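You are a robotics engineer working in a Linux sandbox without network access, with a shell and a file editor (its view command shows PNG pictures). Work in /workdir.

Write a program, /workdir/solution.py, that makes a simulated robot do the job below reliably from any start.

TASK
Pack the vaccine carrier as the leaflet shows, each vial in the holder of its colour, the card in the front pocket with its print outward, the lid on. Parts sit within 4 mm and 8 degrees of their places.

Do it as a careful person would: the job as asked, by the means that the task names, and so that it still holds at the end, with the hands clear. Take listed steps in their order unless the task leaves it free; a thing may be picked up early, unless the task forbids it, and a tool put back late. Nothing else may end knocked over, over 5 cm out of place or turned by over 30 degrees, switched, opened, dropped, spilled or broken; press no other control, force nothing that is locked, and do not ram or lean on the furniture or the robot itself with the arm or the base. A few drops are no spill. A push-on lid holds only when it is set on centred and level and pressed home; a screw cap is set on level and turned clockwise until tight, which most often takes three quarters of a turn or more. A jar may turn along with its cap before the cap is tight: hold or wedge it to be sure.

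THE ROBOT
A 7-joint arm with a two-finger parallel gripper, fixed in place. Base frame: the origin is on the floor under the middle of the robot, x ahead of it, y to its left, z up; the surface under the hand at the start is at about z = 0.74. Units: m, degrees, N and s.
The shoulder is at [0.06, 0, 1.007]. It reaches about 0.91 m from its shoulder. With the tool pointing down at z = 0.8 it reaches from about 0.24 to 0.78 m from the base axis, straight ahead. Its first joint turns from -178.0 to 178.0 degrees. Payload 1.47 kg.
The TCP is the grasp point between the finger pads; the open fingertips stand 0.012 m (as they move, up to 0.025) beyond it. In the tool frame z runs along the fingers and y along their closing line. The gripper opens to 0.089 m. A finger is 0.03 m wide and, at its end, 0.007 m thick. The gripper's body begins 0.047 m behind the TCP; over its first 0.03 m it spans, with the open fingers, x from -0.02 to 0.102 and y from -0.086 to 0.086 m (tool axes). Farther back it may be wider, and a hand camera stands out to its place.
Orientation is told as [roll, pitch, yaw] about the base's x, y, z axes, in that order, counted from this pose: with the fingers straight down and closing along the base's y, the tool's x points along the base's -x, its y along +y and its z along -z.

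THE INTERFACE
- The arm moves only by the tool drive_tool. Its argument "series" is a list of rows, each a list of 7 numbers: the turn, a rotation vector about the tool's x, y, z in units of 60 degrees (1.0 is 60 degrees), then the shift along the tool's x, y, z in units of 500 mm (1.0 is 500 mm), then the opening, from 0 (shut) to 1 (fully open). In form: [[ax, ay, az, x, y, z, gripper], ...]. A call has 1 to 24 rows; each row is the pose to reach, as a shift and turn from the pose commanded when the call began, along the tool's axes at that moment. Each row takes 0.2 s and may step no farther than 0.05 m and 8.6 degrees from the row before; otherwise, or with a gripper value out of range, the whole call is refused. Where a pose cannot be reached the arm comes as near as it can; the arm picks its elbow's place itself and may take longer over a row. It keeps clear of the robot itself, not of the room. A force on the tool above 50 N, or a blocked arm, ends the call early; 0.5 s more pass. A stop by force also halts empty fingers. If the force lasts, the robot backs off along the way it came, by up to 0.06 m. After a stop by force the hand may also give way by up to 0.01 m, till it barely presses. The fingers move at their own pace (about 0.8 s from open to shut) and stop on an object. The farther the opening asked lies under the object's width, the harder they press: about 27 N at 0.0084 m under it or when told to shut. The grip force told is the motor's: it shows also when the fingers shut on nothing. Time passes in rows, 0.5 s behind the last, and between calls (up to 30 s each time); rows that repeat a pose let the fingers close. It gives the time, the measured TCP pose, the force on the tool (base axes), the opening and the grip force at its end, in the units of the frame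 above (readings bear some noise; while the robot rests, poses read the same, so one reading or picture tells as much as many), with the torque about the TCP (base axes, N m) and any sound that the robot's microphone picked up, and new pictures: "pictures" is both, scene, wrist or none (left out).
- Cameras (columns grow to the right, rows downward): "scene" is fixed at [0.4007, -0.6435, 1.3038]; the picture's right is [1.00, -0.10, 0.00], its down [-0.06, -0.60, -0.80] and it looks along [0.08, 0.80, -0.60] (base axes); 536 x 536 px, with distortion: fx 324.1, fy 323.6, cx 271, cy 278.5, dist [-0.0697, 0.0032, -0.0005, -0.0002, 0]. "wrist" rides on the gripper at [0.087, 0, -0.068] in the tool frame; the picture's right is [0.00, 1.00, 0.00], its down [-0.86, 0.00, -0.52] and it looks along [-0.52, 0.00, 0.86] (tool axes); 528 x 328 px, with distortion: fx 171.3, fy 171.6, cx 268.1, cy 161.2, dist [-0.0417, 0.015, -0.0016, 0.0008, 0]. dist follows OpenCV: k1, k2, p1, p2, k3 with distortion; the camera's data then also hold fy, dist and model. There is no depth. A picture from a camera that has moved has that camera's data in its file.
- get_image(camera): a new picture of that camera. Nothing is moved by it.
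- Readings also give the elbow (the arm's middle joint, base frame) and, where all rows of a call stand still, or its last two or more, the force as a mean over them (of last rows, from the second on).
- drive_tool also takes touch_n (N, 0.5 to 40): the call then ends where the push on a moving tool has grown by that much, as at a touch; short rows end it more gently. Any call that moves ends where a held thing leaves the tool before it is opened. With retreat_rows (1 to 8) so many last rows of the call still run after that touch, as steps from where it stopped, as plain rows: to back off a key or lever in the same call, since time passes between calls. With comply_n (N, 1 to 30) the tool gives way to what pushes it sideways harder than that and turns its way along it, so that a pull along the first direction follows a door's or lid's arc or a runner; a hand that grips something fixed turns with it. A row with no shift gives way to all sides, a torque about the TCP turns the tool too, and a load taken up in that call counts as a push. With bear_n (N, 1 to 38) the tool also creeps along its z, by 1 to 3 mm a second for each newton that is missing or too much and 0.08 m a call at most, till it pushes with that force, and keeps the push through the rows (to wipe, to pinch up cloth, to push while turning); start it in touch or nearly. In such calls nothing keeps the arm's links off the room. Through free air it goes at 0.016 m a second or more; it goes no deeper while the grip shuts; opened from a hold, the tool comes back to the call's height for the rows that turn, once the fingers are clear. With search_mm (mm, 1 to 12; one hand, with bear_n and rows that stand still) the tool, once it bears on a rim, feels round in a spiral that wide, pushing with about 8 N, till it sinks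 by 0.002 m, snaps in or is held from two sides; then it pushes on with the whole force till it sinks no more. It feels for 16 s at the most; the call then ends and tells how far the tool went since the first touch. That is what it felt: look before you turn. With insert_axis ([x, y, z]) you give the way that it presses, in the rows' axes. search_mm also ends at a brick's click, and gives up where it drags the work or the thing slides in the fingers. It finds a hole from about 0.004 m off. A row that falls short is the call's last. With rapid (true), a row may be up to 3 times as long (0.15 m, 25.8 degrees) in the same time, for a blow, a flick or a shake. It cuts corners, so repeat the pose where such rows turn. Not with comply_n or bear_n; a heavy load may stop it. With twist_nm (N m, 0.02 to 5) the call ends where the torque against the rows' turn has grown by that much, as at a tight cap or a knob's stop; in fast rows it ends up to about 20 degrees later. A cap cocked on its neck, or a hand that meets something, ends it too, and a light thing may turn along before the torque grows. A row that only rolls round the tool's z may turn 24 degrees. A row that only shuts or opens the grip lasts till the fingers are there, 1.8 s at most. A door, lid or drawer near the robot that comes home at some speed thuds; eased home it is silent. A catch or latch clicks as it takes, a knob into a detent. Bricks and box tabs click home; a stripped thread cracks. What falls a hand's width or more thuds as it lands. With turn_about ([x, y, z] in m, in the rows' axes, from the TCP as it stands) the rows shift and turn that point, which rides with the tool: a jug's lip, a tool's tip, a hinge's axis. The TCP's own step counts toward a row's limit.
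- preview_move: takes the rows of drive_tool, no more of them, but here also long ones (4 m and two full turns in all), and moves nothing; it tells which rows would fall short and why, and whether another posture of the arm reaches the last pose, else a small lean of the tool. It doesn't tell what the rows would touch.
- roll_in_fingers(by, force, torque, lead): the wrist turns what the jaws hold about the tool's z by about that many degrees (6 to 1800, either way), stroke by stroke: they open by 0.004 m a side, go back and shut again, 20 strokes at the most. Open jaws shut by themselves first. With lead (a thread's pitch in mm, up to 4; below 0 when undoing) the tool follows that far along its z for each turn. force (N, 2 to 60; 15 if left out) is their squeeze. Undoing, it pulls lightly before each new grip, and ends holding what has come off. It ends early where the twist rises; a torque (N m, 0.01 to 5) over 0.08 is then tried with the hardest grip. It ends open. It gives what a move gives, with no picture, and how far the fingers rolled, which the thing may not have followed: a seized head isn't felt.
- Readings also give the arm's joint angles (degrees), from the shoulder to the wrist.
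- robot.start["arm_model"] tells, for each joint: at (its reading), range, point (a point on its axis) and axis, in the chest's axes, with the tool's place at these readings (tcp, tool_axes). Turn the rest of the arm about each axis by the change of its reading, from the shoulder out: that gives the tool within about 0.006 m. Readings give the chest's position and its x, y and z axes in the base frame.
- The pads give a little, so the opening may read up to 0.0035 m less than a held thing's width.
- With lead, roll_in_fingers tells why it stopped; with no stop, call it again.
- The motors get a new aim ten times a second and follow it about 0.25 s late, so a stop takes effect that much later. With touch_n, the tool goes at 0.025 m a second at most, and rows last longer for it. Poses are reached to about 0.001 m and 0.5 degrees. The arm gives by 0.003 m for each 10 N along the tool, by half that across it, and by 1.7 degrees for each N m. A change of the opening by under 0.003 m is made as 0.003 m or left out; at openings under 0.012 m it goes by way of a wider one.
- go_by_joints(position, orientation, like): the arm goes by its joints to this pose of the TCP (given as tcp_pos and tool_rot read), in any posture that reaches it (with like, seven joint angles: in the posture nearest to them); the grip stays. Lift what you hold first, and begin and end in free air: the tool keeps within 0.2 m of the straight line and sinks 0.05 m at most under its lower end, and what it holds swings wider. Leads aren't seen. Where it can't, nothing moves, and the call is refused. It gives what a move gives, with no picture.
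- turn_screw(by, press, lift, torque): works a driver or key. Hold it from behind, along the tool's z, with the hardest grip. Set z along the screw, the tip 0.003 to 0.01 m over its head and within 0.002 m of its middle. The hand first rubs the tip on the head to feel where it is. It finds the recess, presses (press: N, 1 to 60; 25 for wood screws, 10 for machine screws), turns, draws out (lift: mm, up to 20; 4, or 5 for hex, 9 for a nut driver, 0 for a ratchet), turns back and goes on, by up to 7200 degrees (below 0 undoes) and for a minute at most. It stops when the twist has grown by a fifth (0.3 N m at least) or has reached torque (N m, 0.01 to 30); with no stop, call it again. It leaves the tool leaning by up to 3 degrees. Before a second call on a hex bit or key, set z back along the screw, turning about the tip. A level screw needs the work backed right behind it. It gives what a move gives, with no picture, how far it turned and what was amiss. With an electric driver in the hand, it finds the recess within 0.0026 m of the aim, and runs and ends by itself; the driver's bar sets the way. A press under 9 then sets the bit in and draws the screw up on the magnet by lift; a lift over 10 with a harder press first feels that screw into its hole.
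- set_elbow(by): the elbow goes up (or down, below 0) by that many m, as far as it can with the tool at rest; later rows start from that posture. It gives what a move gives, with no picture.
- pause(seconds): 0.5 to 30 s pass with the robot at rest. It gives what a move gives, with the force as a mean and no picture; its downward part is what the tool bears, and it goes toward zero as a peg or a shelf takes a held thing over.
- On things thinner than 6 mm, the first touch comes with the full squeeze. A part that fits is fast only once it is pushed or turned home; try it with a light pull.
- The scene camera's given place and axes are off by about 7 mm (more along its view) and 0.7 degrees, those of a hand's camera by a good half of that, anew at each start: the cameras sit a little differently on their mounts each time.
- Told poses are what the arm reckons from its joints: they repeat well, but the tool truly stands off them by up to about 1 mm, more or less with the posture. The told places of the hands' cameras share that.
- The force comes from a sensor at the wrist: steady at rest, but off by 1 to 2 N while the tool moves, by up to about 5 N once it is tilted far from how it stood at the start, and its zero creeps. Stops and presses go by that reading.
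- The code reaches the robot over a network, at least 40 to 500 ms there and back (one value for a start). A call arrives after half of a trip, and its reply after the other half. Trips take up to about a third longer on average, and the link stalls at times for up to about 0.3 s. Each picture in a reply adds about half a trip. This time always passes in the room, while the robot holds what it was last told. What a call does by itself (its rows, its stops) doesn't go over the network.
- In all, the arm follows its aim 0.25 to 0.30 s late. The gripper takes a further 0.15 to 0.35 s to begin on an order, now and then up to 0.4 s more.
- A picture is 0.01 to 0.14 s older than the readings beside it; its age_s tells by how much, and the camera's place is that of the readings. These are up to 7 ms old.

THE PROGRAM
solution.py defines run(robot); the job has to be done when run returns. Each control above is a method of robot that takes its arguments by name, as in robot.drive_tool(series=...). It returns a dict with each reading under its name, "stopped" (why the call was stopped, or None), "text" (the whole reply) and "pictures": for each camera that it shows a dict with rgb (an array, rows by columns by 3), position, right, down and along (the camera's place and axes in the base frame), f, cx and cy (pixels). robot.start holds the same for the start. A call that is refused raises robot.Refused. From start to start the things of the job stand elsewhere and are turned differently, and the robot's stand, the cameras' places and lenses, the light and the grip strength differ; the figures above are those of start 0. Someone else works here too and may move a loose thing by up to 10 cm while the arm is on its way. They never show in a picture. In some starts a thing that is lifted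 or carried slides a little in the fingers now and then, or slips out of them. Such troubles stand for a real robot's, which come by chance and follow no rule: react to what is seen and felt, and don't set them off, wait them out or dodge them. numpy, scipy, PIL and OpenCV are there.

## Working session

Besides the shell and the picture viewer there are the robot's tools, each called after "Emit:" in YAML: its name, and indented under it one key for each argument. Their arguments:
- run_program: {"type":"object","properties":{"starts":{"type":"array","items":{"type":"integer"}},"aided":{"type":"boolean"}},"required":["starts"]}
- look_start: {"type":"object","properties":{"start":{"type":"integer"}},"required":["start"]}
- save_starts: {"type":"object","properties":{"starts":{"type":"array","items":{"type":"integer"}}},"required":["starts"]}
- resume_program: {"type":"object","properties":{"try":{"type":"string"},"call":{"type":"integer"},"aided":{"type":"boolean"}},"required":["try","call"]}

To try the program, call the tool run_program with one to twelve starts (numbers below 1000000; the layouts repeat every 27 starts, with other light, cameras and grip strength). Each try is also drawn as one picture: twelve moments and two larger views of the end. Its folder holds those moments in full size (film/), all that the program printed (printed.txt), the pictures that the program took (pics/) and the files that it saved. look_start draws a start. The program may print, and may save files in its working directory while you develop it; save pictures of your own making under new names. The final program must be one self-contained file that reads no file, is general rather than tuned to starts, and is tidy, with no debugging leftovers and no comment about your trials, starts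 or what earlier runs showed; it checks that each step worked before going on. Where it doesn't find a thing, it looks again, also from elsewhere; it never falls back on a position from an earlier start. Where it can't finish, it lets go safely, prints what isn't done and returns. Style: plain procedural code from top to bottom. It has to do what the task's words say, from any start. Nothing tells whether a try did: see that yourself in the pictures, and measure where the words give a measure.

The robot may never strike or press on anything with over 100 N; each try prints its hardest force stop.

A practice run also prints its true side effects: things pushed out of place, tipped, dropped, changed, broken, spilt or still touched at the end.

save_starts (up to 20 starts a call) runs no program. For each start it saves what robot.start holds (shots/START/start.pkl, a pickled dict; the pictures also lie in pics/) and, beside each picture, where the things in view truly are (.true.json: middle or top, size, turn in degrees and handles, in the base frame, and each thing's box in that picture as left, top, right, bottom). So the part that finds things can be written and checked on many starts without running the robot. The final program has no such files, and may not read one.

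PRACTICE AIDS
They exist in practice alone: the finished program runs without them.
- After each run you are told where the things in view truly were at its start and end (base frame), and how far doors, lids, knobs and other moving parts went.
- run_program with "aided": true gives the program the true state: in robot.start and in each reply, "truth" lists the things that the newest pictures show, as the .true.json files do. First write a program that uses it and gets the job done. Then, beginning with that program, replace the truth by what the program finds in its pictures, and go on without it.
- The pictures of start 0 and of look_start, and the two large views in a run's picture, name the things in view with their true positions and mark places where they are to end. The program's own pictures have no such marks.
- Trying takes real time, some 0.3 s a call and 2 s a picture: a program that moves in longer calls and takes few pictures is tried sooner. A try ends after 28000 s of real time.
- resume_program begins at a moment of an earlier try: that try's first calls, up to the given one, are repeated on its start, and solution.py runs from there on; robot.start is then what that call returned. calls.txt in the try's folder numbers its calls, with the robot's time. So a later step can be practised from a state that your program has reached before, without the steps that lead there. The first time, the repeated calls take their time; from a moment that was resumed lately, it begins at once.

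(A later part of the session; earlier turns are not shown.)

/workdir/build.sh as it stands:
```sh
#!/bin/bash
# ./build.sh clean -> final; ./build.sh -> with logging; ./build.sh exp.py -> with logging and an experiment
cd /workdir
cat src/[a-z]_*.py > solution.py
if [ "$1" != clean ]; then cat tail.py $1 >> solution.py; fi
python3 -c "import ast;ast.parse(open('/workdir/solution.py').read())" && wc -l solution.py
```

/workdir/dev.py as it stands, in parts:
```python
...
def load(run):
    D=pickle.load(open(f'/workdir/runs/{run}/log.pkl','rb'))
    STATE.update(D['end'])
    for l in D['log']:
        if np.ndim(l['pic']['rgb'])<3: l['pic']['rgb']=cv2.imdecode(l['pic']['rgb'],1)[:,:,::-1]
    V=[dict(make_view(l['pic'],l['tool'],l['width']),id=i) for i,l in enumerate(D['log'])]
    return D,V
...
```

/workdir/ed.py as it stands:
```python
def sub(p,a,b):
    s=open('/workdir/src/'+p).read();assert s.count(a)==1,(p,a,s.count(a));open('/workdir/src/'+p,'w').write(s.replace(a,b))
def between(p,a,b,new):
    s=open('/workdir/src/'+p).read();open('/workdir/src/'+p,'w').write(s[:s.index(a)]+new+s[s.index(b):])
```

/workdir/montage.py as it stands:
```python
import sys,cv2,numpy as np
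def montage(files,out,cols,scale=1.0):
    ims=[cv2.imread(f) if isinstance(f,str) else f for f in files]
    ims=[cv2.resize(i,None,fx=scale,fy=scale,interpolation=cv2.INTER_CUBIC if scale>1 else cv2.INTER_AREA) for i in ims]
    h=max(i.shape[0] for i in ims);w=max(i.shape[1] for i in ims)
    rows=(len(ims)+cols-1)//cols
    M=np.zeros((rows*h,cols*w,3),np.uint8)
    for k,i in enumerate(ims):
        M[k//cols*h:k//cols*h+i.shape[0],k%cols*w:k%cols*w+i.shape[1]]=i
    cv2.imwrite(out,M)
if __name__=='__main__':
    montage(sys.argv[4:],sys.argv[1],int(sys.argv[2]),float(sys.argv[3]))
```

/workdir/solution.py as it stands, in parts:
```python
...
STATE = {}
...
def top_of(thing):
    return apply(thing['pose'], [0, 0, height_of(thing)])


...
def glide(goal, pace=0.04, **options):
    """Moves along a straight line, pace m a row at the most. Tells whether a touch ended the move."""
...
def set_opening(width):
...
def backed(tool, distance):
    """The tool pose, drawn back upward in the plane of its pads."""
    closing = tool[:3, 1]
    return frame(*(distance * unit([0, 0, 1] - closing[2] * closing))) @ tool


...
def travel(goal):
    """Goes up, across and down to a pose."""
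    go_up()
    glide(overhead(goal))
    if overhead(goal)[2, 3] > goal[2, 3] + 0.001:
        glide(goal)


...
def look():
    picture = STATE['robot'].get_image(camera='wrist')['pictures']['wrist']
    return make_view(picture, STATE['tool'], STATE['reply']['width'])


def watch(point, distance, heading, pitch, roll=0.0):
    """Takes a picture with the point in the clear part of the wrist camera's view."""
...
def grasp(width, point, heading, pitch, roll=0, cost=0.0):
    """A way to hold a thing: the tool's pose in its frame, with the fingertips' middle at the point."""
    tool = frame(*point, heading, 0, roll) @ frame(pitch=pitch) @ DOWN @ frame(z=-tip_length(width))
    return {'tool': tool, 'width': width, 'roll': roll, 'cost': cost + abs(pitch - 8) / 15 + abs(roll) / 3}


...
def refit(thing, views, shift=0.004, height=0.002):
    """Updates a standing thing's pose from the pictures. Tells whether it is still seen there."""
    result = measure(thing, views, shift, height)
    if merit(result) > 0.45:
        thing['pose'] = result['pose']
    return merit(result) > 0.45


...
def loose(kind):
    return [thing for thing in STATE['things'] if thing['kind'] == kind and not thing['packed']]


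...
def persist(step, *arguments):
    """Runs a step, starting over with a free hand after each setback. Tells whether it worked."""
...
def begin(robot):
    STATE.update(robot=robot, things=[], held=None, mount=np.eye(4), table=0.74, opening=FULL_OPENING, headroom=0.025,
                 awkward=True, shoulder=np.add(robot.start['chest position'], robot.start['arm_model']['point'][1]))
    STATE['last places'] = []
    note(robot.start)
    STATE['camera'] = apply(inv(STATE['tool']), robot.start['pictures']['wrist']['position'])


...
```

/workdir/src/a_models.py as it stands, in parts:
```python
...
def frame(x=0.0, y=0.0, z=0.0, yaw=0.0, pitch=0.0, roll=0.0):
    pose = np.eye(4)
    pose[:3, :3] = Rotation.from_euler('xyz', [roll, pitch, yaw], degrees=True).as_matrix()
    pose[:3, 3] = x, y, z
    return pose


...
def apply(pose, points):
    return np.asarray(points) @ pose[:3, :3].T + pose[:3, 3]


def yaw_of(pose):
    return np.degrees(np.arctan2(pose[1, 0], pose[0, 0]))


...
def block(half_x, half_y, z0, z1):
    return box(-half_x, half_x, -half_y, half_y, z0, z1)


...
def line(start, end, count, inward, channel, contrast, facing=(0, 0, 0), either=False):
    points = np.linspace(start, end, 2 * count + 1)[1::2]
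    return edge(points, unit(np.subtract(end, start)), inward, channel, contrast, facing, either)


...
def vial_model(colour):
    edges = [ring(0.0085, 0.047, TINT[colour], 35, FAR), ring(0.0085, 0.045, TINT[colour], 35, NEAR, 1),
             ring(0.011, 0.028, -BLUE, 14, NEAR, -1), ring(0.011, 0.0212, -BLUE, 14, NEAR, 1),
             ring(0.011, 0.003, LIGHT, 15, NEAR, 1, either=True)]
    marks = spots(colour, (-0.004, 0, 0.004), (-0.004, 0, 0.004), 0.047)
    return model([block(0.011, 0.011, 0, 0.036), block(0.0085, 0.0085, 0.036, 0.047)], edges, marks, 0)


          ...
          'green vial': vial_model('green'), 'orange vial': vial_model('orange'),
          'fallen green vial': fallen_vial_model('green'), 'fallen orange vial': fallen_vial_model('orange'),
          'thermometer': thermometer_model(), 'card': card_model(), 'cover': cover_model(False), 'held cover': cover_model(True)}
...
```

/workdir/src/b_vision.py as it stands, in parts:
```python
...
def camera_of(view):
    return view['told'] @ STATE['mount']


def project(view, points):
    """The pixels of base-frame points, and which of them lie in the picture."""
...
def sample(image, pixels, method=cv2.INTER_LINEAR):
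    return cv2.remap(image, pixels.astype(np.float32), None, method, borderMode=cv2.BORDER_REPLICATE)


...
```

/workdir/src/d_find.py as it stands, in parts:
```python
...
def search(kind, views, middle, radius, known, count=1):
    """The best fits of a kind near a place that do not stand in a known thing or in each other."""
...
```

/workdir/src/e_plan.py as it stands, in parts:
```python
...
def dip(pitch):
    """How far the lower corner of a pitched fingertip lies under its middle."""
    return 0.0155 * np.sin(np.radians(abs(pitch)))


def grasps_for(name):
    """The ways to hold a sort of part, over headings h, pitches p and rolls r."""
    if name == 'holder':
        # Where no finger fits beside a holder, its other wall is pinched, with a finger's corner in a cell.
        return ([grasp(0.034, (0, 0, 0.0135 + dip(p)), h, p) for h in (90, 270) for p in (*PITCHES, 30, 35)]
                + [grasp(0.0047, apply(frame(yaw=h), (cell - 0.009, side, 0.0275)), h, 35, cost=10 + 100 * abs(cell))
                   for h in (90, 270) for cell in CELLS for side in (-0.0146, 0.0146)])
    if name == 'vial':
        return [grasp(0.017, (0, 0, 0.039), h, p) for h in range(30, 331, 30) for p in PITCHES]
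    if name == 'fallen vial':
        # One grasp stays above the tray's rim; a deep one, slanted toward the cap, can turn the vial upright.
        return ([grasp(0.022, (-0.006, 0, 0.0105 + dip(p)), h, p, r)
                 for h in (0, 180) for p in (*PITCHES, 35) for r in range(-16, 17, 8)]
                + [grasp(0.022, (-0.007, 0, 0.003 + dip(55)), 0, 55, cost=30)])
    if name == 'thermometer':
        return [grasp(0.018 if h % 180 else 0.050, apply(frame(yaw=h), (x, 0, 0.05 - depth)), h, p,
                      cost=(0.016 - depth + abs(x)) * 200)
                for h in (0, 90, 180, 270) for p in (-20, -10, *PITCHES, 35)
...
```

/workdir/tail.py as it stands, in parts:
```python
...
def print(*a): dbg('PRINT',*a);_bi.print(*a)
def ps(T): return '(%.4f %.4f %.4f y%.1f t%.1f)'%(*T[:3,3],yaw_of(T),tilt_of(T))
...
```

Emit:
run_program:
  starts: [5001,5002,5003,5004,5005,5006,5007,5008,5009,5010,5011,5012]

```text
start 5001: the program ran to its end; ended at 1013 s after 486 calls; force stops 0; side effects: none; picture: runs/056_start5001/film.png
truly, at the start (base frame, m): vaccine carrier middle [0.607, 0.241, 0.814], turned -91.0 degrees; coolant pack middle [0.472, 0.015, 0.799], turned -90.0 degrees; coolant pack middle [0.534, 0.015, 0.799], turned -90.0 degrees; coolant pack middle [0.596, 0.015, 0.799], turned -90.0 degrees; coolant pack middle [0.658, 0.015, 0.799], turned -90.0 degrees; green vial holder middle [0.482, 0.638, 0.758], turned -90.0 degrees; green-capped vial middle [0.427, 0.579, 0.767], turned -95.0 degrees; green-capped vial middle [0.427, 0.542, 0.767], turned -70.0 degrees; green-capped vial middle [0.427, 0.468, 0.767], turned -45.0 degrees; orange vial holder middle [0.482, 0.482, 0.758], turned -90.0 degrees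; orange-capped vial middle [0.427, 0.616, 0.767], turned -95.0 degrees; orange-capped vial middle [0.427, 0.505, 0.767], turned -70.0 degrees; orange-capped vial middle [0.427, 0.431, 0.767], turned -45.0 degrees; carrier thermometer middle [0.524, -0.107, 0.769], turned 77.0 degrees; foam cover middle [0.62, -0.145, 0.76], turned -90.0 degrees; record card middle [0.465, -0.165, 0.799], turned -90.0 degrees
truly, at the end (base frame, m): vaccine carrier middle [0.607, 0.241, 0.814], turned -91.0 degrees; record card middle [0.482, 0.246, 0.848], turned -91.0 degrees; carrier lid middle [0.609, 0.241, 0.911], turned -91.0 degrees; coolant tray middle [0.565, -0.065, 0.757], turned -90.0 degrees
The arm cannot change its posture from here and keeps it for now.
The arm cannot change its posture from here and keeps it for now.
The carrier is packed.

start 5002: the program ran to its end; ended at 1282 s after 620 calls; force stops 0; side effects: none; picture: runs/056_start5002/film.png
truly, at the start (base frame, m): vaccine carrier middle [0.524, 0.196, 0.814], turned -92.0 degrees; coolant pack middle [0.422, -0.035, 0.799], turned -90.0 degrees; coolant pack middle [0.484, -0.035, 0.799], turned -90.0 degrees; coolant pack middle [0.546, -0.035, 0.799], turned -90.0 degrees; coolant pack middle [0.608, -0.035, 0.799], turned -90.0 degrees; green vial holder middle [0.43, 0.598, 0.758], turned -87.0 degrees; green-capped vial middle [0.378, 0.536, 0.767], turned -92.0 degrees; green-capped vial middle [0.379, 0.499, 0.767], turned -67.0 degrees; green-capped vial middle [0.383, 0.425, 0.767], turned -42.0 degrees; orange vial holder middle [0.437, 0.442, 0.758], turned -87.0 degrees; orange-capped vial middle [0.374, 0.61, 0.767], turned -117.0 degrees; orange-capped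 vial middle [0.376, 0.573, 0.767], turned -92.0 degrees; orange-capped vial middle [0.381, 0.462, 0.767], turned -67.0 degrees; orange-capped vial middle [0.385, 0.388, 0.767], turned -42.0 degrees; carrier thermometer middle [0.472, -0.211, 0.769], turned -93.0 degrees; foam cover middle [0.57, -0.195, 0.76], turned -90.0 degrees
truly, at the end (base frame, m): vaccine carrier middle [0.524, 0.196, 0.814], turned -92.0 degrees; coolant pack middle [0.422, -0.035, 0.799], turned -90.0 degrees; coolant pack middle [0.484, -0.035, 0.799], turned -90.0 degrees; coolant pack middle [0.546, -0.035, 0.799], turned -90.0 degrees; coolant pack middle [0.608, -0.035, 0.799], turned -90.0 degrees; green vial holder middle [0.493, 0.196, 0.799], turned -92.0 degrees; green-capped vial middle [0.485, 0.278, 0.828], turned -79.0 degrees; green-capped vial middle [0.494, 0.212, 0.812], turned -70.0 degrees; green-capped vial middle [0.492, 0.181, 0.812], turned -70.0 degrees; green-capped vial middle [0.492, 0.151, 0.812], turned -45.0 degrees; orange vial holder middle [0.563, 0.194, 0.799], turned -92.0 degrees; orange-capped vial middle [0.565, 0.241, 0.812], turned 152.0 degrees; orange-capped vial middle [0.564, 0.21, 0.812], turned -94.0 degrees; orange-capped vial middle [0.562, 0.178, 0.812], turned -72.0 degrees; orange-capped vial middle [0.562, 0.148, 0.812], turned -164.0 degrees; carrier thermometer middle [0.472, -0.211, 0.769], turned -93.0 degrees
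Setback: the green vial slipped out of the fingers.
Setback: no green vial is to be seen.
Setback: no green vial is to be seen.
Setback: no green vial is to be seen.
Setback: no green vial is to be seen.
Setback: no green vial is to be seen.
Setback: no green vial is to be seen.
Not done: green vial, thermometer, pack, pack, pack, pack, cover, card, lid.

start 5003: the program ran to its end; ended at 1092 s after 543 calls; force stops 0; side effects: none; picture: runs/056_start5003/film.png
truly, at the start (base frame, m): vaccine carrier middle [0.672, 0.04, 0.814], turned -91.0 degrees; coolant pack middle [0.522, -0.185, 0.799], turned -90.0 degrees; coolant pack middle [0.584, -0.185, 0.799], turned -90.0 degrees; coolant pack middle [0.646, -0.185, 0.799], turned -90.0 degrees; coolant pack middle [0.708, -0.185, 0.799], turned -90.0 degrees; green vial holder middle [0.54, 0.459, 0.758], turned -94.0 degrees; green-capped vial middle [0.489, 0.514, 0.767], turned -124.0 degrees; green-capped vial middle [0.481, 0.404, 0.767], turned -99.0 degrees; green-capped vial middle [0.478, 0.367, 0.767], turned -74.0 degrees; green-capped vial middle [0.473, 0.293, 0.767], turned -49.0 degrees; orange vial holder middle [0.529, 0.303, 0.758], turned -94.0 degrees; orange-capped vial middle [0.486, 0.478, 0.767], turned -124.0 degrees; orange-capped vial middle [0.483, 0.441, 0.767], turned -99.0 degrees; orange-capped vial middle [0.476, 0.33, 0.767], turned -74.0 degrees; orange-capped vial middle [0.47, 0.256, 0.767], turned -49.0 degrees; carrier thermometer middle [0.563, -0.305, 0.769], turned -90.0 degrees
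truly, at the end (base frame, m): vaccine carrier middle [0.672, 0.04, 0.814], turned -91.0 degrees; record card middle [0.548, 0.04, 0.848], turned -91.0 degrees; carrier lid middle [0.676, 0.04, 0.911], turned -91.0 degrees
Setback: the green holder slipped out of the fingers.
Setback: the pack slipped out of the fingers.
The carrier is packed.

start 5004: the program ran to its end; ended at 981 s after 487 calls; force stops 0; side effects: none; picture: runs/056_start5004/film.png
truly, at the start (base frame, m): vaccine carrier middle [0.678, 0.049, 0.814], turned -87.0 degrees; coolant pack middle [0.572, -0.185, 0.799], turned -90.0 degrees; coolant pack middle [0.634, -0.185, 0.799], turned -90.0 degrees; coolant pack middle [0.696, -0.185, 0.799], turned -90.0 degrees; coolant pack middle [0.758, -0.185, 0.799], turned -90.0 degrees; green vial holder middle [0.584, 0.437, 0.758], turned -92.0 degrees; green-capped vial middle [0.531, 0.491, 0.767], turned -122.0 degrees; green-capped vial middle [0.527, 0.38, 0.767], turned -97.0 degrees; green-capped vial middle [0.526, 0.343, 0.767], turned -72.0 degrees; green-capped vial middle [0.523, 0.269, 0.767], turned -47.0 degrees; orange vial holder middle [0.579, 0.281, 0.758], turned -92.0 degrees; orange-capped vial middle [0.53, 0.454, 0.767], turned -122.0 degrees; orange-capped vial middle [0.529, 0.417, 0.767], turned -97.0 degrees; orange-capped vial middle [0.525, 0.306, 0.767], turned -72.0 degrees; orange-capped vial middle [0.522, 0.232, 0.767], turned -47.0 degrees; carrier thermometer middle [0.613, -0.305, 0.769], turned -90.0 degrees
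truly, at the end (base frame, m): vaccine carrier middle [0.678, 0.049, 0.814], turned -87.0 degrees; record card middle [0.553, 0.042, 0.848], turned -87.0 degrees; carrier lid middle [0.681, 0.049, 0.911], turned 93.0 degrees
The carrier is packed.

start 5005: the program ran to its end; ended at 992 s after 501 calls; force stops 0; side effects: none; picture: runs/056_start5005/film.png
truly, at the start (base frame, m): vaccine carrier middle [0.644, 0.189, 0.814], turned -90.0 degrees; coolant pack middle [0.522, -0.035, 0.799], turned -90.0 degrees; coolant pack middle [0.584, -0.035, 0.799], turned -90.0 degrees; coolant pack middle [0.646, -0.035, 0.799], turned -90.0 degrees; coolant pack middle [0.708, -0.035, 0.799], turned -90.0 degrees; green vial holder middle [0.542, 0.571, 0.758], turned -90.0 degrees; green-capped vial middle [0.487, 0.623, 0.767], turned -120.0 degrees; green-capped vial middle [0.487, 0.512, 0.767], turned -95.0 degrees; green-capped vial middle [0.486, 0.475, 0.767], turned -70.0 degrees; green-capped vial middle [0.486, 0.401, 0.767], turned -45.0 degrees; orange vial holder middle [0.541, 0.415, 0.758], turned -90.0 degrees; orange-capped vial middle [0.487, 0.586, 0.767], turned -120.0 degrees; orange-capped vial middle [0.487, 0.549, 0.767], turned -95.0 degrees; orange-capped vial middle [0.486, 0.438, 0.767], turned -70.0 degrees; orange-capped vial middle [0.485, 0.364, 0.767], turned -45.0 degrees; carrier thermometer middle [0.511, -0.135, 0.769], turned 170.0 degrees
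truly, at the end (base frame, m): vaccine carrier middle [0.644, 0.189, 0.814], turned -90.0 degrees; record card middle [0.519, 0.19, 0.848], turned -90.0 degrees; carrier lid middle [0.646, 0.189, 0.911], turned -90.0 degrees; coolant tray middle [0.615, -0.115, 0.757], turned -90.0 degrees
Setback: the green holder is not where it was.
The carrier is packed.

start 5006: the program ran to its end; ended at 1074 s after 519 calls; force stops 0; side effects: none; picture: runs/056_start5006/film.png
truly, at the start (base frame, m): vaccine carrier middle [0.713, 0.146, 0.814], turned -91.0 degrees; coolant pack middle [0.572, -0.085, 0.799], turned -90.0 degrees; coolant pack middle [0.634, -0.085, 0.799], turned -90.0 degrees; coolant pack middle [0.696, -0.085, 0.799], turned -90.0 degrees; coolant pack middle [0.758, -0.085, 0.799], turned -90.0 degrees; green vial holder middle [0.592, 0.558, 0.758], turned -90.0 degrees; green-capped vial middle [0.536, 0.61, 0.767], turned -120.0 degrees; green-capped vial middle [0.537, 0.499, 0.767], turned -95.0 degrees; green-capped vial middle [0.537, 0.462, 0.767], turned -70.0 degrees; green-capped vial middle [0.537, 0.388, 0.767], turned -45.0 degrees; orange vial holder middle [0.592, 0.402, 0.758], turned -90.0 degrees; orange-capped vial middle [0.537, 0.573, 0.767], turned -120.0 degrees; orange-capped vial middle [0.537, 0.536, 0.767], turned -95.0 degrees; orange-capped vial middle [0.537, 0.425, 0.767], turned -70.0 degrees; orange-capped vial middle [0.537, 0.351, 0.767], turned -45.0 degrees; carrier thermometer middle [0.584, -0.188, 0.769], turned -11.0 degrees
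truly, at the end (base frame, m): vaccine carrier middle [0.713, 0.146, 0.814], turned -91.0 degrees; record card middle [0.588, 0.149, 0.848], turned -91.0 degrees; carrier lid middle [0.716, 0.145, 0.911], turned -91.0 degrees
Setback: the lid slipped out of the fingers.
The carrier is packed.

start 5007: the program ran to its end; ended at 1008 s after 486 calls; force stops 0; side effects: none; picture: runs/056_start5007/film.png
truly, at the start (base frame, m): vaccine carrier middle [0.65, 0.098, 0.814], turned -93.0 degrees; coolant pack middle [0.522, -0.135, 0.799], turned -90.0 degrees; coolant pack middle [0.584, -0.135, 0.799], turned -90.0 degrees; coolant pack middle [0.646, -0.135, 0.799], turned -90.0 degrees; coolant pack middle [0.708, -0.135, 0.799], turned -90.0 degrees; green vial holder middle [0.545, 0.499, 0.758], turned -90.0 degrees; green-capped vial middle [0.49, 0.551, 0.767], turned -120.0 degrees; green-capped vial middle [0.491, 0.44, 0.767], turned -95.0 degrees; green-capped vial middle [0.491, 0.403, 0.767], turned -70.0 degrees; green-capped vial middle [0.491, 0.329, 0.767], turned -45.0 degrees; orange vial holder middle [0.546, 0.343, 0.758], turned -90.0 degrees; orange-capped vial middle [0.49, 0.514, 0.767], turned -120.0 degrees; orange-capped vial middle [0.49, 0.477, 0.767], turned -95.0 degrees; orange-capped vial middle [0.491, 0.366, 0.767], turned -70.0 degrees; orange-capped vial middle [0.491, 0.292, 0.767], turned -45.0 degrees; carrier thermometer middle [0.563, -0.255, 0.769], turned -90.0 degrees
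truly, at the end (base frame, m): vaccine carrier middle [0.65, 0.097, 0.814], turned -93.0 degrees; record card middle [0.527, 0.103, 0.848], turned -93.0 degrees; carrier lid middle [0.653, 0.097, 0.911], turned -93.0 degrees
The carrier is packed.

start 5008: the program ran to its end; ended at 1104 s after 542 calls; force stops 0; side effects: none; picture: runs/056_start5008/film.png
truly, at the start (base frame, m): vaccine carrier middle [0.603, 0.094, 0.814], turned -88.0 degrees; coolant pack middle [0.472, -0.135, 0.799], turned -90.0 degrees; coolant pack middle [0.534, -0.135, 0.799], turned -90.0 degrees; coolant pack middle [0.596, -0.135, 0.799], turned -90.0 degrees; coolant pack middle [0.658, -0.135, 0.799], turned -90.0 degrees; green vial holder middle [0.482, 0.488, 0.758], turned -90.0 degrees; green-capped vial middle [0.427, 0.54, 0.767], turned -120.0 degrees; green-capped vial middle [0.427, 0.429, 0.767], turned -95.0 degrees; green-capped vial middle [0.427, 0.392, 0.767], turned -70.0 degrees; green-capped vial middle [0.427, 0.318, 0.767], turned -45.0 degrees; orange vial holder middle [0.482, 0.332, 0.758], turned -90.0 degrees; orange-capped vial middle [0.427, 0.503, 0.767], turned -120.0 degrees; orange-capped vial middle [0.427, 0.466, 0.767], turned -95.0 degrees; orange-capped vial middle [0.427, 0.355, 0.767], turned -70.0 degrees; orange-capped vial middle [0.427, 0.281, 0.767], turned -45.0 degrees; carrier thermometer middle [0.505, -0.243, 0.769], turned -47.0 degrees
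truly, at the end (base frame, m): vaccine carrier middle [0.603, 0.094, 0.814], turned -88.0 degrees; record card middle [0.479, 0.09, 0.848], turned -88.0 degrees; carrier lid middle [0.605, 0.095, 0.911], turned -88.0 degrees
Setback: the thermometer slipped out of the fingers.
Setback: the thermometer slipped out of the fingers.
Setback: the lid is not where it was.
The carrier is packed.

start 5009: the program ran to its end; ended at 1015 s after 492 calls; force stops 0; side effects: none; picture: runs/056_start5009/film.png
truly, at the start (base frame, m): vaccine carrier middle [0.605, 0.1, 0.814], turned -90.0 degrees; coolant pack middle [0.472, -0.135, 0.799], turned -90.0 degrees; coolant pack middle [0.534, -0.135, 0.799], turned -90.0 degrees; coolant pack middle [0.596, -0.135, 0.799], turned -90.0 degrees; coolant pack middle [0.658, -0.135, 0.799], turned -90.0 degrees; green vial holder middle [0.487, 0.5, 0.758], turned -92.0 degrees; green-capped vial middle [0.434, 0.554, 0.767], turned -122.0 degrees; green-capped vial middle [0.43, 0.443, 0.767], turned -97.0 degrees; green-capped vial middle [0.429, 0.406, 0.767], turned -72.0 degrees; green-capped vial middle [0.426, 0.332, 0.767], turned -47.0 degrees; orange vial holder middle [0.482, 0.344, 0.758], turned -92.0 degrees; orange-capped vial middle [0.433, 0.517, 0.767], turned -122.0 degrees; orange-capped vial middle [0.432, 0.48, 0.767], turned -97.0 degrees; orange-capped vial middle [0.428, 0.369, 0.767], turned -72.0 degrees; orange-capped vial middle [0.425, 0.295, 0.767], turned -47.0 degrees; carrier thermometer middle [0.514, -0.275, 0.769], turned 69.0 degrees
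truly, at the end (base frame, m): vaccine carrier middle [0.605, 0.1, 0.814], turned -90.0 degrees; record card middle [0.48, 0.099, 0.848], turned -90.0 degrees; carrier lid middle [0.608, 0.1, 0.911], turned -90.0 degrees
The carrier is packed.

start 5010: the program ran to its end; ended at 964 s after 504 calls; force stops 0; side effects: none; picture: runs/056_start5010/film.png
truly, at the start (base frame, m): vaccine carrier middle [0.595, 0.154, 0.814], turned -87.0 degrees; coolant pack middle [0.472, -0.085, 0.799], turned -90.0 degrees; coolant pack middle [0.534, -0.085, 0.799], turned -90.0 degrees; coolant pack middle [0.596, -0.085, 0.799], turned -90.0 degrees; coolant pack middle [0.658, -0.085, 0.799], turned -90.0 degrees; green vial holder middle [0.487, 0.571, 0.758], turned -91.0 degrees; green-capped vial middle [0.433, 0.624, 0.767], turned -121.0 degrees; green-capped vial middle [0.431, 0.513, 0.767], turned -96.0 degrees; green-capped vial middle [0.431, 0.476, 0.767], turned -71.0 degrees; green-capped vial middle [0.43, 0.402, 0.767], turned -46.0 degrees; orange vial holder middle [0.485, 0.415, 0.758], turned -91.0 degrees; orange-capped vial middle [0.433, 0.587, 0.767], turned -121.0 degrees; orange-capped vial middle [0.432, 0.55, 0.767], turned -96.0 degrees; orange-capped vial middle [0.43, 0.439, 0.767], turned -71.0 degrees; orange-capped vial middle [0.429, 0.365, 0.767], turned -46.0 degrees; carrier thermometer middle [0.513, -0.188, 0.769], turned 159.0 degrees
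truly, at the end (base frame, m): vaccine carrier middle [0.595, 0.154, 0.814], turned -87.0 degrees; record card middle [0.471, 0.15, 0.848], turned -87.0 degrees; carrier lid middle [0.598, 0.154, 0.911], turned -87.0 degrees; coolant tray middle [0.565, -0.165, 0.757], turned -90.0 degrees
Setback: the lid is not where it was.
The carrier is packed.

start 5011: the program ran to its end; ended at 1038 s after 485 calls; force stops 0; side effects: none; picture: runs/056_start5011/film.png
truly, at the start (base frame, m): vaccine carrier middle [0.69, 0.153, 0.814], turned -93.0 degrees; coolant pack middle [0.572, -0.085, 0.799], turned -90.0 degrees; coolant pack middle [0.634, -0.085, 0.799], turned -90.0 degrees; coolant pack middle [0.696, -0.085, 0.799], turned -90.0 degrees; coolant pack middle [0.758, -0.085, 0.799], turned -90.0 degrees; green vial holder middle [0.582, 0.538, 0.758], turned -90.0 degrees; green-capped vial middle [0.527, 0.59, 0.767], turned -120.0 degrees; green-capped vial middle [0.527, 0.479, 0.767], turned -95.0 degrees; green-capped vial middle [0.527, 0.442, 0.767], turned -70.0 degrees; green-capped vial middle [0.527, 0.368, 0.767], turned -45.0 degrees; orange vial holder middle [0.582, 0.382, 0.758], turned -90.0 degrees; orange-capped vial middle [0.527, 0.553, 0.767], turned -120.0 degrees; orange-capped vial middle [0.527, 0.516, 0.767], turned -95.0 degrees; orange-capped vial middle [0.527, 0.405, 0.767], turned -70.0 degrees; orange-capped vial middle [0.527, 0.331, 0.767], turned -45.0 degrees; carrier thermometer middle [0.604, -0.248, 0.769], turned 129.0 degrees
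truly, at the end (base frame, m): vaccine carrier middle [0.689, 0.153, 0.814], turned -93.0 degrees; record card middle [0.565, 0.159, 0.848], turned -93.0 degrees; carrier lid middle [0.692, 0.152, 0.911], turned -93.0 degrees
The carrier is packed.

start 5012: the program ran to its end; ended at 939 s after 481 calls; force stops 0; side effects: none; picture: runs/056_start5012/film.png
truly, at the start (base frame, m): vaccine carrier middle [0.6, 0.096, 0.814], turned -88.0 degrees; coolant pack middle [0.472, -0.135, 0.799], turned -90.0 degrees; coolant pack middle [0.534, -0.135, 0.799], turned -90.0 degrees; coolant pack middle [0.596, -0.135, 0.799], turned -90.0 degrees; coolant pack middle [0.658, -0.135, 0.799], turned -90.0 degrees; green vial holder middle [0.483, 0.483, 0.758], turned -92.0 degrees; green-capped vial middle [0.43, 0.537, 0.767], turned -122.0 degrees; green-capped vial middle [0.426, 0.426, 0.767], turned -97.0 degrees; green-capped vial middle [0.425, 0.389, 0.767], turned -72.0 degrees; green-capped vial middle [0.422, 0.316, 0.767], turned -47.0 degrees; orange vial holder middle [0.477, 0.327, 0.758], turned -92.0 degrees; orange-capped vial middle [0.429, 0.5, 0.767], turned -122.0 degrees; orange-capped vial middle [0.427, 0.463, 0.767], turned -97.0 degrees; orange-capped vial middle [0.423, 0.353, 0.767], turned -72.0 degrees; orange-capped vial middle [0.42, 0.279, 0.767], turned -47.0 degrees; carrier thermometer middle [0.504, -0.241, 0.769], turned -164.0 degrees
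truly, at the end (base frame, m): vaccine carrier middle [0.6, 0.096, 0.814], turned -88.0 degrees; record card middle [0.476, 0.092, 0.848], turned -88.0 degrees; carrier lid middle [0.604, 0.096, 0.911], turned -88.0 degrees
The carrier is packed.
```

```bash
cd /workdir && ls runs/056_start5002 runs/056_start5002/pics | head -20 | tr '\n' ' '; head -3 runs/056_start5002/calls.txt | cut -c1-200; grep -n -i "left the\|thud\|stopped" runs/056_start5002/calls.txt | tail -3 | cut -c1-250; sed -n 240,275p runs/056_start5002/calls.txt | cut -c1-140; ls runs/056_start5002/pics | wc -l
```

```text
runs/056_start5002: calls.txt film film.png pics printed.txt solution.py  runs/056_start5002/pics: 000_scene.json 000_scene.png 000_wrist.json 000_wrist.png 005_wrist.json 005_wrist.png 008_wrist.json 008_wrist.png 010_wrist.json 010_wrist.png 013_wrist.json 1 1.5 s drive_tool
2 4.7 s go_by_joints
3 7.3 s drive_tool
240 484.5 s get_image
241 485.9 s drive_tool
242 489.0 s drive_tool
243 492.0 s drive_tool
244 493.7 s drive_tool
245 495.4 s drive_tool
246 497.6 s drive_tool
247 497.7 s get_image
248 502.1 s drive_tool
249 503.4 s drive_tool
250 503.6 s get_image
251 505.3 s drive_tool
252 506.6 s drive_tool
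253 508.7 s drive_tool
254 511.1 s drive_tool
255 511.3 s get_image
256 512.7 s drive_tool
257 515.5 s drive_tool
258 517.4 s drive_tool
259 521.5 s drive_tool
260 525.0 s drive_tool
261 525.2 s get_image
262 530.9 s drive_tool
263 532.2 s drive_tool
264 533.6 s drive_tool
265 533.8 s get_image
266 535.3 s drive_tool
267 540.9 s drive_tool
268 543.0 s drive_tool
269 544.4 s drive_tool
270 544.5 s get_image
271 546.1 s drive_tool
272 550.5 s drive_tool
273 550.7 s get_image
274 554.5 s drive_tool
275 554.8 s get_image
348
```

View /workdir/runs/056_start5002/film.png

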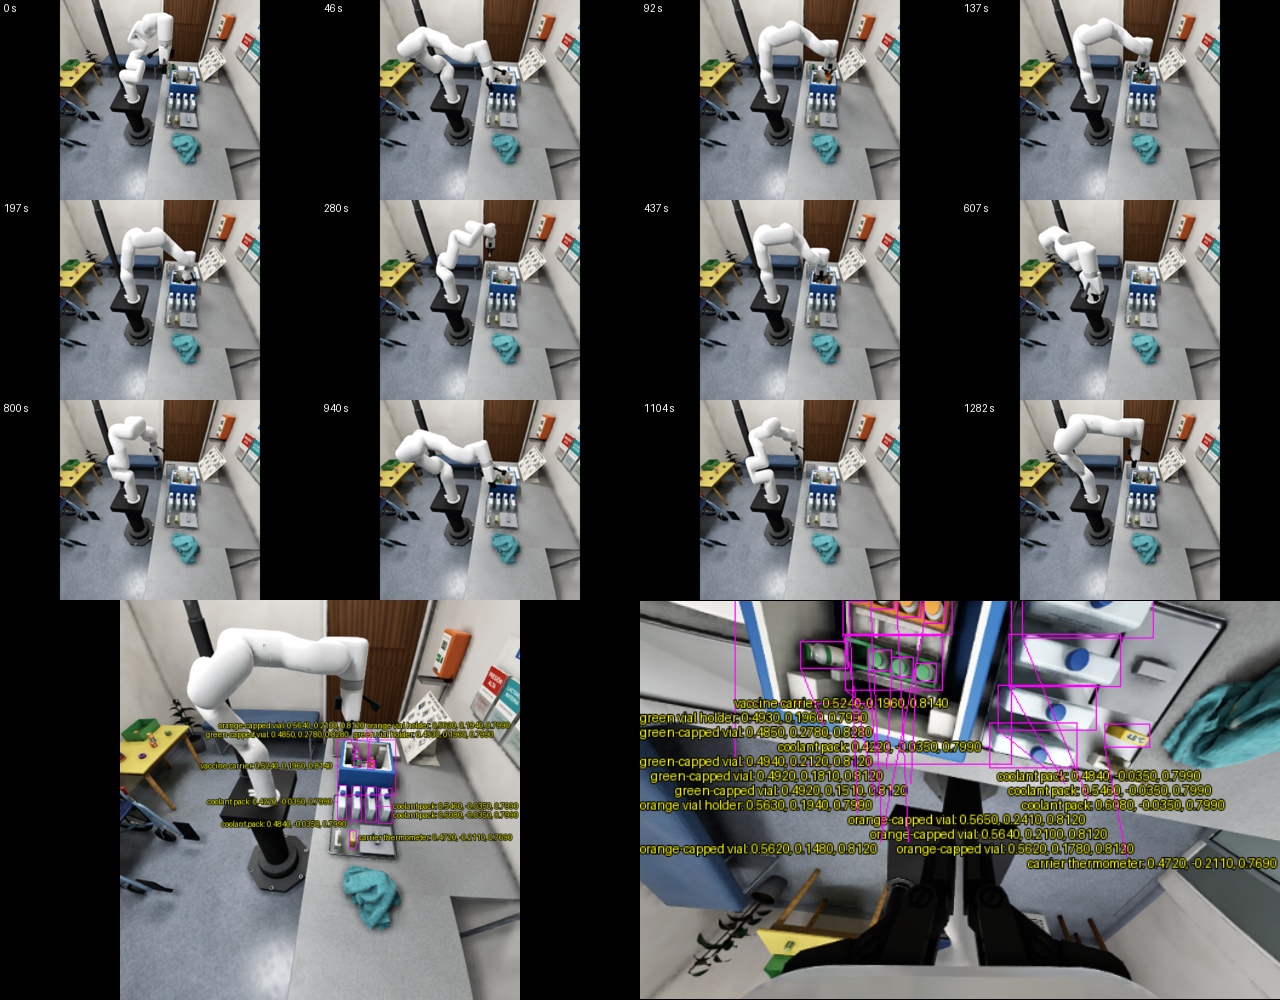

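```bash
cd /workdir && cat > t50.py <<'E'
import re,glob,collections,numpy as np
S=collections.defaultdict(list);N=collections.Counter()
for f in sorted(glob.glob('runs/0[2-5]*/dbg.txt')):
    cur=None
    for l in open(f):
        if l.startswith('PICKED'): cur=[f[5:-8],0];k=re.match(r'PICKED (.*?) 0',l)[1].split()[-1];N[k]+=1;S[k].append(cur)
        if l.startswith('LOWERED') or 'touch_n' in l: cur=None
        m=re.match(r'  TRUTH .* diff \[(.*?)\] tilt (\d+) w (\S+)',l)
        if m and cur:
            v=eval(m[1])
            if max(map(abs,v))<25 and v[2]>cur[1]: cur[1:]=[v[2],v[0],int(m[2]),float(m[3])]
for k in S:
    L=sorted([c for c in S[k] if c[1]>2.2],key=lambda c:-c[1]);print(k,N[k],len(L),[c[1] for c in L]);print('    ',L[:6])
E
python3 t50.py; grep -h "LOWERED .* vial" runs/0[3-5]*/dbg.txt | awk '{for(i=1;i<NF;i++) if($i=="depth") print $(i+1)}' | sort -g | tail -25 | tr '\n' ' '
```

```text
cover 282 4 [10.1, 7.7, 4.2, 3.5]
     [['028_start44', 10.1, -2.2, 1, 0.0528], ['025_start22', 7.7, -0.8, 0, 0.0501], ['028_start41', 4.2, 0.4, 0, 0.0515], ['045_start2031', 3.5, -0.4, 0, 0.0158]]
holder 279 12 [4.8, 4.5, 4.3, 4.1, 4.0, 4.0, 3.5, 3.5, 2.8, 2.7, 2.3, 2.3]
     [['028_start44', 4.8, -0.3, 3, 0.0336], ['042_start2007', 4.5, -0.1, 3, 0.0336], ['042_start1024', 4.3, 0.0, 3, 0.0336], ['045_start2032', 4.1, 0.1, 3, 0.0336], ['033_start72', 4.0, -1.6, 3, 0.0337], ['045_start2039', 4.0, -1.4, 3, 0.0336]]
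vial 1069 17 [5.2, 4.9, 3.9, 3.8, 3.7, 3.5, 2.9, 2.9, 2.9, 2.8, 2.8, 2.7, 2.6, 2.5, 2.5, 2.4, 2.3]
     [['028_start33', 5.2, -0.2, 0, 0.0173], ['045_start2032', 4.9, -0.0, 0, 0.0172], ['048_start2052', 3.9, -1.6, 0, 0.0171], ['033_start72', 3.8, -1.2, 0, 0.0173], ['047_start2036', 3.7, -0.6, 0, 0.0172], ['046_start2042', 3.5, -0.2, 0, 0.0172]]
thermometer 123 18 [13.2, 10.5, 6.5, 5.5, 5.5, 5.0, 4.8, 4.4, 4.1, 4.0, 3.4, 3.3, 2.9, 2.7, 2.7, 2.4, 2.3, 2.3]
     [['024_start119', 13.2, -1.1, 0, 0.0499], ['055_start3023', 10.5, -2.1, 1, 0.05], ['039_start1028', 6.5, -1.0, 0, 0.05], ['033_start64', 5.5, -1.2, 0, 0.05], ['039_start1022', 5.5, -0.8, 0, 0.018], ['045_start2032', 5.0, -0.4, 0, 0.05]]
pack 486 34 [12.5, 8.3, 7.3, 7.2, 6.7, 6.5, 6.4, 6.3, 6.2, 6.0, 6.0, 5.9, 5.5, 5.5, 5.5, 5.4, 5.2, 5.2, 5.1, 5.0, 4.8, 4.8, 4.6, 4.5, 3.9, 3.9, 3.4, 2.8, 2.7, 2.7, 2.6, 2.5, 2.4, 2.3]
     [['021_start21', 12.5, -3.0, 0, 0.0229], ['024_start110', 8.3, 0.3, 0, 0.0228], ['024_start109', 7.3, -2.5, 0, 0.0228], ['024_start109', 7.2, -0.7, 0, 0.0228], ['055_start3092', 6.7, -1.5, 0, 0.0229], ['021_start21', 6.5, -1.8, 0, 0.0229]]
card 117 1 [3.4]
     [['045_start2039', 3.4, 0.4, 1, 0.0015]]
lid 153 1 [3.6]
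     [['048_start2051', 3.6, -1.0, 14, 0.018]]
2.0 2.0 2.0 2.0 2.1 2.3 2.3 2.4 2.4 2.5 2.5 2.5 2.6 2.7 2.7 2.8 2.8 3.0 3.2 3.4 4.1 4.3 4.4 4.7 4.9 
```

```bash
cd /workdir && cat > t51.py <<'E'
from dev import *
ims=[]
for run in ['046_start2035','046_start2031','047_start2036']:
    D,V=load(run)
    ids=[i for i,l in enumerate(D['log']) if l['who'].endswith('move_to/pick/pick')]
    i=ids[0];t=[t for t in D['log'][i]['truth'] if 'capped' in t['name'] and t['tilt']>60][0]
    r=search('fallen orange vial',[V[i],V[i-1]],np.array(t['centre']),.03,[])[0]
    P=frame(*t['centre'],yaw_of(r['pose']))
    a,b=np.meshgrid(np.arange(-.03,.03,.0001),np.arange(-.018,.018,.0001))
    px,_=project(V[i],apply(P,np.stack([a,b,0*a],-1)))
    im=np.clip(sample(V[i]['rgb'],px,cv2.INTER_CUBIC),0,255).astype(np.uint8)[:,:,::-1].copy()
    for k in range(0,48,5): cv2.line(im,(65+10*k,0),(65+10*k,25),(0,0,255));cv2.putText(im,str(k),(58+10*k,40),0,.45,(0,0,255))
    ims.append(im);print(apply(inv(P),camera_of(V[i])[:3,3]).round(3))
cv2.imwrite('v/a.png',np.hstack(ims))
E
python3 t51.py
```

```text
[-0.073  0.002  0.147]
[ 0.063 -0.     0.149]
[0.041 0.019 0.153]
```

View /workdir/v/a.png

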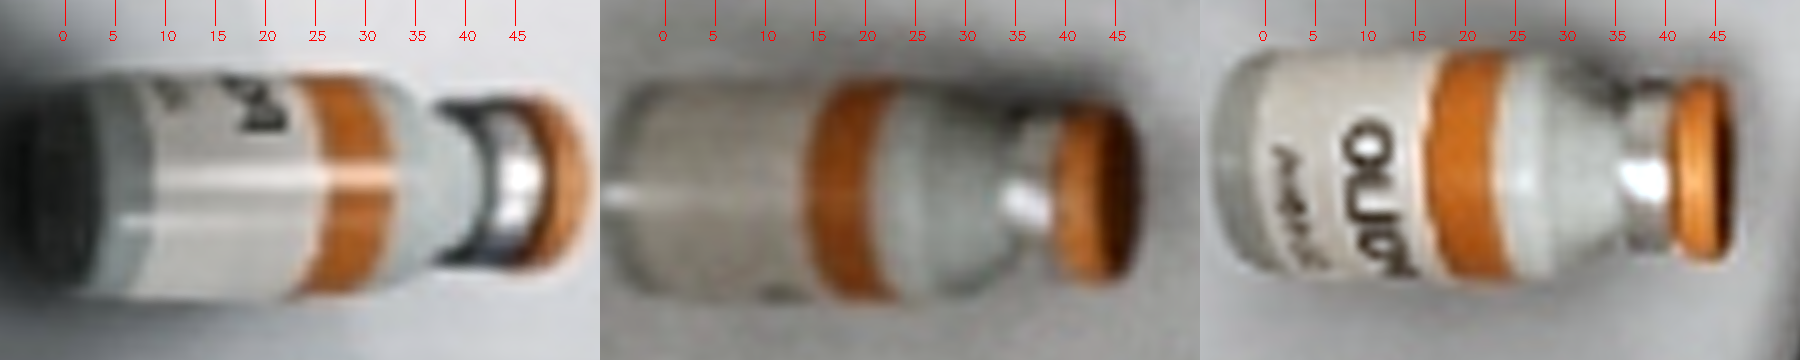

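```bash
cd /workdir && cp solution.py sol_056_clean.py && cat > exp22.py <<'E'
def experiment(robot):
    begin(robot);persist(find_carrier);persist(survey)
    v=sorted(loose('orange vial'),key=lambda t:t['pose'][1,3])[0]
    g=grasp(.017,(0,0,.039),180,0)
    views=[watch(top_of(v),.22,180,0)];refit(v,views);set_opening(.031)
    travel(backed(v['pose']@g['tool'],.035));views.append(look());refit(v,views)
    print('pose',ps(v['pose']),'table',STATE['table'])
    out=[]
    for z in (49,48,47,46,45,43,41,39,38,37,36,35,34,33,32,31,30,28):
        glide(v['pose']@grasp(.017,(0,0,z/1000),180,0)['tool'],.003,touch_n=4)
        w=set_opening(.005);out.append((z,w,STATE['reply']['contact_force'][2]));set_opening(.029)
    print(out)
E
./build.sh exp22.py
```

```text
1471 solution.py
```

Emit:
run_program:
  starts: [2052,2046]
  aided: true

```text
start 2052: the program ran to its end; ended at 161 s after 83 calls; force stops 0; side effects: dose green3 is still touched; picture: runs/057_start2052/film.png
truly, at the start (base frame, m): vaccine carrier middle [0.613, 0.043, 0.814], turned -89.0 degrees; coolant pack middle [0.471, -0.181, 0.799], turned -90.0 degrees; coolant pack middle [0.533, -0.181, 0.799], turned -90.0 degrees; coolant pack middle [0.595, -0.181, 0.799], turned -90.0 degrees; coolant pack middle [0.657, -0.181, 0.799], turned -90.0 degrees; green vial holder middle [0.494, 0.451, 0.758], turned -92.0 degrees; green-capped vial middle [0.441, 0.505, 0.767], turned -122.0 degrees; green-capped vial middle [0.436, 0.395, 0.767], turned -97.0 degrees; green-capped vial middle [0.435, 0.358, 0.767], turned -72.0 degrees; green-capped vial middle [0.432, 0.284, 0.767], turned -47.0 degrees; orange vial holder middle [0.487, 0.295, 0.758], turned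 -92.0 degrees; orange-capped vial middle [0.439, 0.468, 0.767], turned -122.0 degrees; orange-capped vial middle [0.438, 0.432, 0.767], turned -97.0 degrees; orange-capped vial middle [0.433, 0.321, 0.767], turned -72.0 degrees; orange-capped vial middle [0.43, 0.247, 0.767], turned -47.0 degrees; carrier thermometer middle [0.512, -0.301, 0.769], turned -90.0 degrees
truly, at the end (base frame, m): vaccine carrier middle [0.613, 0.043, 0.814], turned -89.0 degrees; coolant pack middle [0.471, -0.181, 0.799], turned -90.0 degrees; coolant pack middle [0.533, -0.181, 0.799], turned -90.0 degrees; coolant pack middle [0.595, -0.181, 0.799], turned -90.0 degrees; coolant pack middle [0.657, -0.181, 0.799], turned -90.0 degrees; green vial holder middle [0.494, 0.451, 0.758], turned -92.0 degrees; green-capped vial middle [0.436, 0.395, 0.767], turned -97.0 degrees; green-capped vial middle [0.435, 0.358, 0.767], turned -72.0 degrees; green-capped vial middle [0.432, 0.284, 0.768], turned -45.0 degrees; orange vial holder middle [0.487, 0.295, 0.758], turned -92.0 degrees; orange-capped vial middle [0.439, 0.469, 0.767], turned -122.0 degrees; orange-capped vial middle [0.438, 0.432, 0.767], turned -97.0 degrees; orange-capped vial middle [0.433, 0.321, 0.767], turned -72.0 degrees; orange-capped vial middle [0.431, 0.247, 0.767], turned -45.0 degrees; carrier thermometer middle [0.512, -0.301, 0.769], turned -90.0 degrees; foam cover middle [0.62, -0.341, 0.76], turned -90.0 degrees
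pose (0.4304 0.2468 0.7439 y0.0 t0.0) table 0.7401061183419708
[(49, 0.0048, 0.3), (48, 0.0039, 0.2), (47, 0.0039, 0.2), (46, 0.0171, 0.5), (45, 0.0177, 0.1), (43, 0.0177, 0.1), (41, 0.0177, 0.3), (39, 0.0177, -0.1), (38, 0.0177, -0.1), (37, 0.0177, 0.0), (36, 0.0171, 0.2), (35, 0.0171, 0.7), (34, 0.0171, 0.4), (33, 0.0171, 1.4), (32, 0.0171, 4.1), (31, 0.0213, 0.3), (30, 0.0213, 0.1), (28, 0.0213, 0.0)]
END cpu 8 time 160.7 calls 83 pics 12

start 2046: the program ran to its end; ended at 160 s after 84 calls; force stops 0; side effects: none; picture: runs/057_start2046/film.png
truly, at the start (base frame, m): vaccine carrier middle [0.597, 0.099, 0.814], turned -93.0 degrees; coolant pack middle [0.522, -0.135, 0.799], turned -90.0 degrees; coolant pack middle [0.584, -0.135, 0.799], turned -90.0 degrees; coolant pack middle [0.646, -0.135, 0.799], turned -90.0 degrees; coolant pack middle [0.708, -0.135, 0.799], turned -90.0 degrees; green vial holder middle [0.532, 0.488, 0.758], turned -90.0 degrees; green-capped vial middle [0.477, 0.54, 0.767], turned -120.0 degrees; green-capped vial middle [0.477, 0.429, 0.767], turned -95.0 degrees; green-capped vial middle [0.477, 0.392, 0.767], turned -70.0 degrees; green-capped vial middle [0.477, 0.318, 0.767], turned -45.0 degrees; orange vial holder middle [0.532, 0.332, 0.758], turned -90.0 degrees; orange-capped vial middle [0.477, 0.503, 0.767], turned -120.0 degrees; orange-capped vial middle [0.477, 0.466, 0.767], turned -95.0 degrees; orange-capped vial middle [0.477, 0.355, 0.767], turned -70.0 degrees; orange-capped vial middle [0.477, 0.281, 0.767], turned -45.0 degrees; carrier thermometer middle [0.563, -0.255, 0.769], turned -90.0 degrees
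truly, at the end (base frame, m): vaccine carrier middle [0.598, 0.097, 0.814], turned -93.0 degrees; coolant pack middle [0.522, -0.135, 0.799], turned -90.0 degrees; coolant pack middle [0.584, -0.135, 0.799], turned -90.0 degrees; coolant pack middle [0.646, -0.135, 0.799], turned -90.0 degrees; coolant pack middle [0.708, -0.135, 0.799], turned -90.0 degrees; green vial holder middle [0.532, 0.488, 0.758], turned -90.0 degrees; green-capped vial middle [0.477, 0.54, 0.767], turned -120.0 degrees; green-capped vial middle [0.477, 0.429, 0.767], turned -95.0 degrees; green-capped vial middle [0.477, 0.392, 0.767], turned -70.0 degrees; green-capped vial middle [0.477, 0.318, 0.767], turned -45.0 degrees; orange vial holder middle [0.532, 0.332, 0.758], turned -90.0 degrees; orange-capped vial middle [0.477, 0.503, 0.767], turned -120.0 degrees; orange-capped vial middle [0.477, 0.466, 0.767], turned -95.0 degrees; orange-capped vial middle [0.477, 0.355, 0.767], turned -70.0 degrees; orange-capped vial middle [0.477, 0.281, 0.767], turned -45.0 degrees; carrier thermometer middle [0.563, -0.255, 0.769], turned -90.0 degrees
pose (0.4771 0.2804 0.7442 y0.0 t0.0) table 0.7406986745880878
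[(49, 0.0044, -0.1), (48, 0.0048, -0.2), (47, 0.0052, 0.1), (46, 0.0, 1.8), (45, 0.0, 7.5), (43, 0.004, 0.0), (41, 0.0175, 0.0), (39, 0.0172, 0.1), (38, 0.0172, -0.1), (37, 0.0175, 0.2), (36, 0.0175, -0.1), (35, 0.0172, 0.1), (34, 0.0172, -0.2), (33, 0.0172, 1.0), (32, 0.0172, 2.2), (31, 0.0172, 2.8), (30, 0.0204, 2.8), (28, 0.0212, 0.1)]
END cpu 8 time 159.8 calls 84 pics 12
```

```bash
cd /workdir && cat t38.py && python3 - <<'E'
from ed import *
sub('e_plan.py',"""        return [grasp(0.017, (0, 0, 0.039), h, p) for h in range(30, 331, 30) for p in PITCHES]
""","""        # The grip holds best with the fingertips down at the shoulder, which takes more room between the vials.
        return [grasp(0.017, (0, 0, z), h, p, cost=cost)
                for h in range(30, 331, 30) for p in PITCHES for z, cost in ((0.035 + dip(p) / 2, 0), (0.039, 8))]
""")
sub('a_models.py',"[block(0.011, 0.011, 0, 0.036), block(0.0085, 0.0085, 0.036, 0.047)]","[block(0.011, 0.011, 0, 0.033), block(0.0085, 0.0085, 0.033, 0.047)]")
E
```

```text
from mc import *
out=[]
for lay,S in sorted(A.items()):
    e=[]
    for n in range(18):
        kind,place=steps[n];STATE.update(copy.deepcopy(S[n]))
        place=dict(place,base=next(t for t in STATE['things'] if t['kind']==place['base']))
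        t=sorted(loose(kind),key=lambda t:t['pose'][0 if kind=='pack' else 1,3])[0];c=choose(t,place);e.append(round(c['effort']) if c else 999)
    out.append(e+[c and c['roll']])
print(np.max(out,0),[o[-1] for o in out])
```

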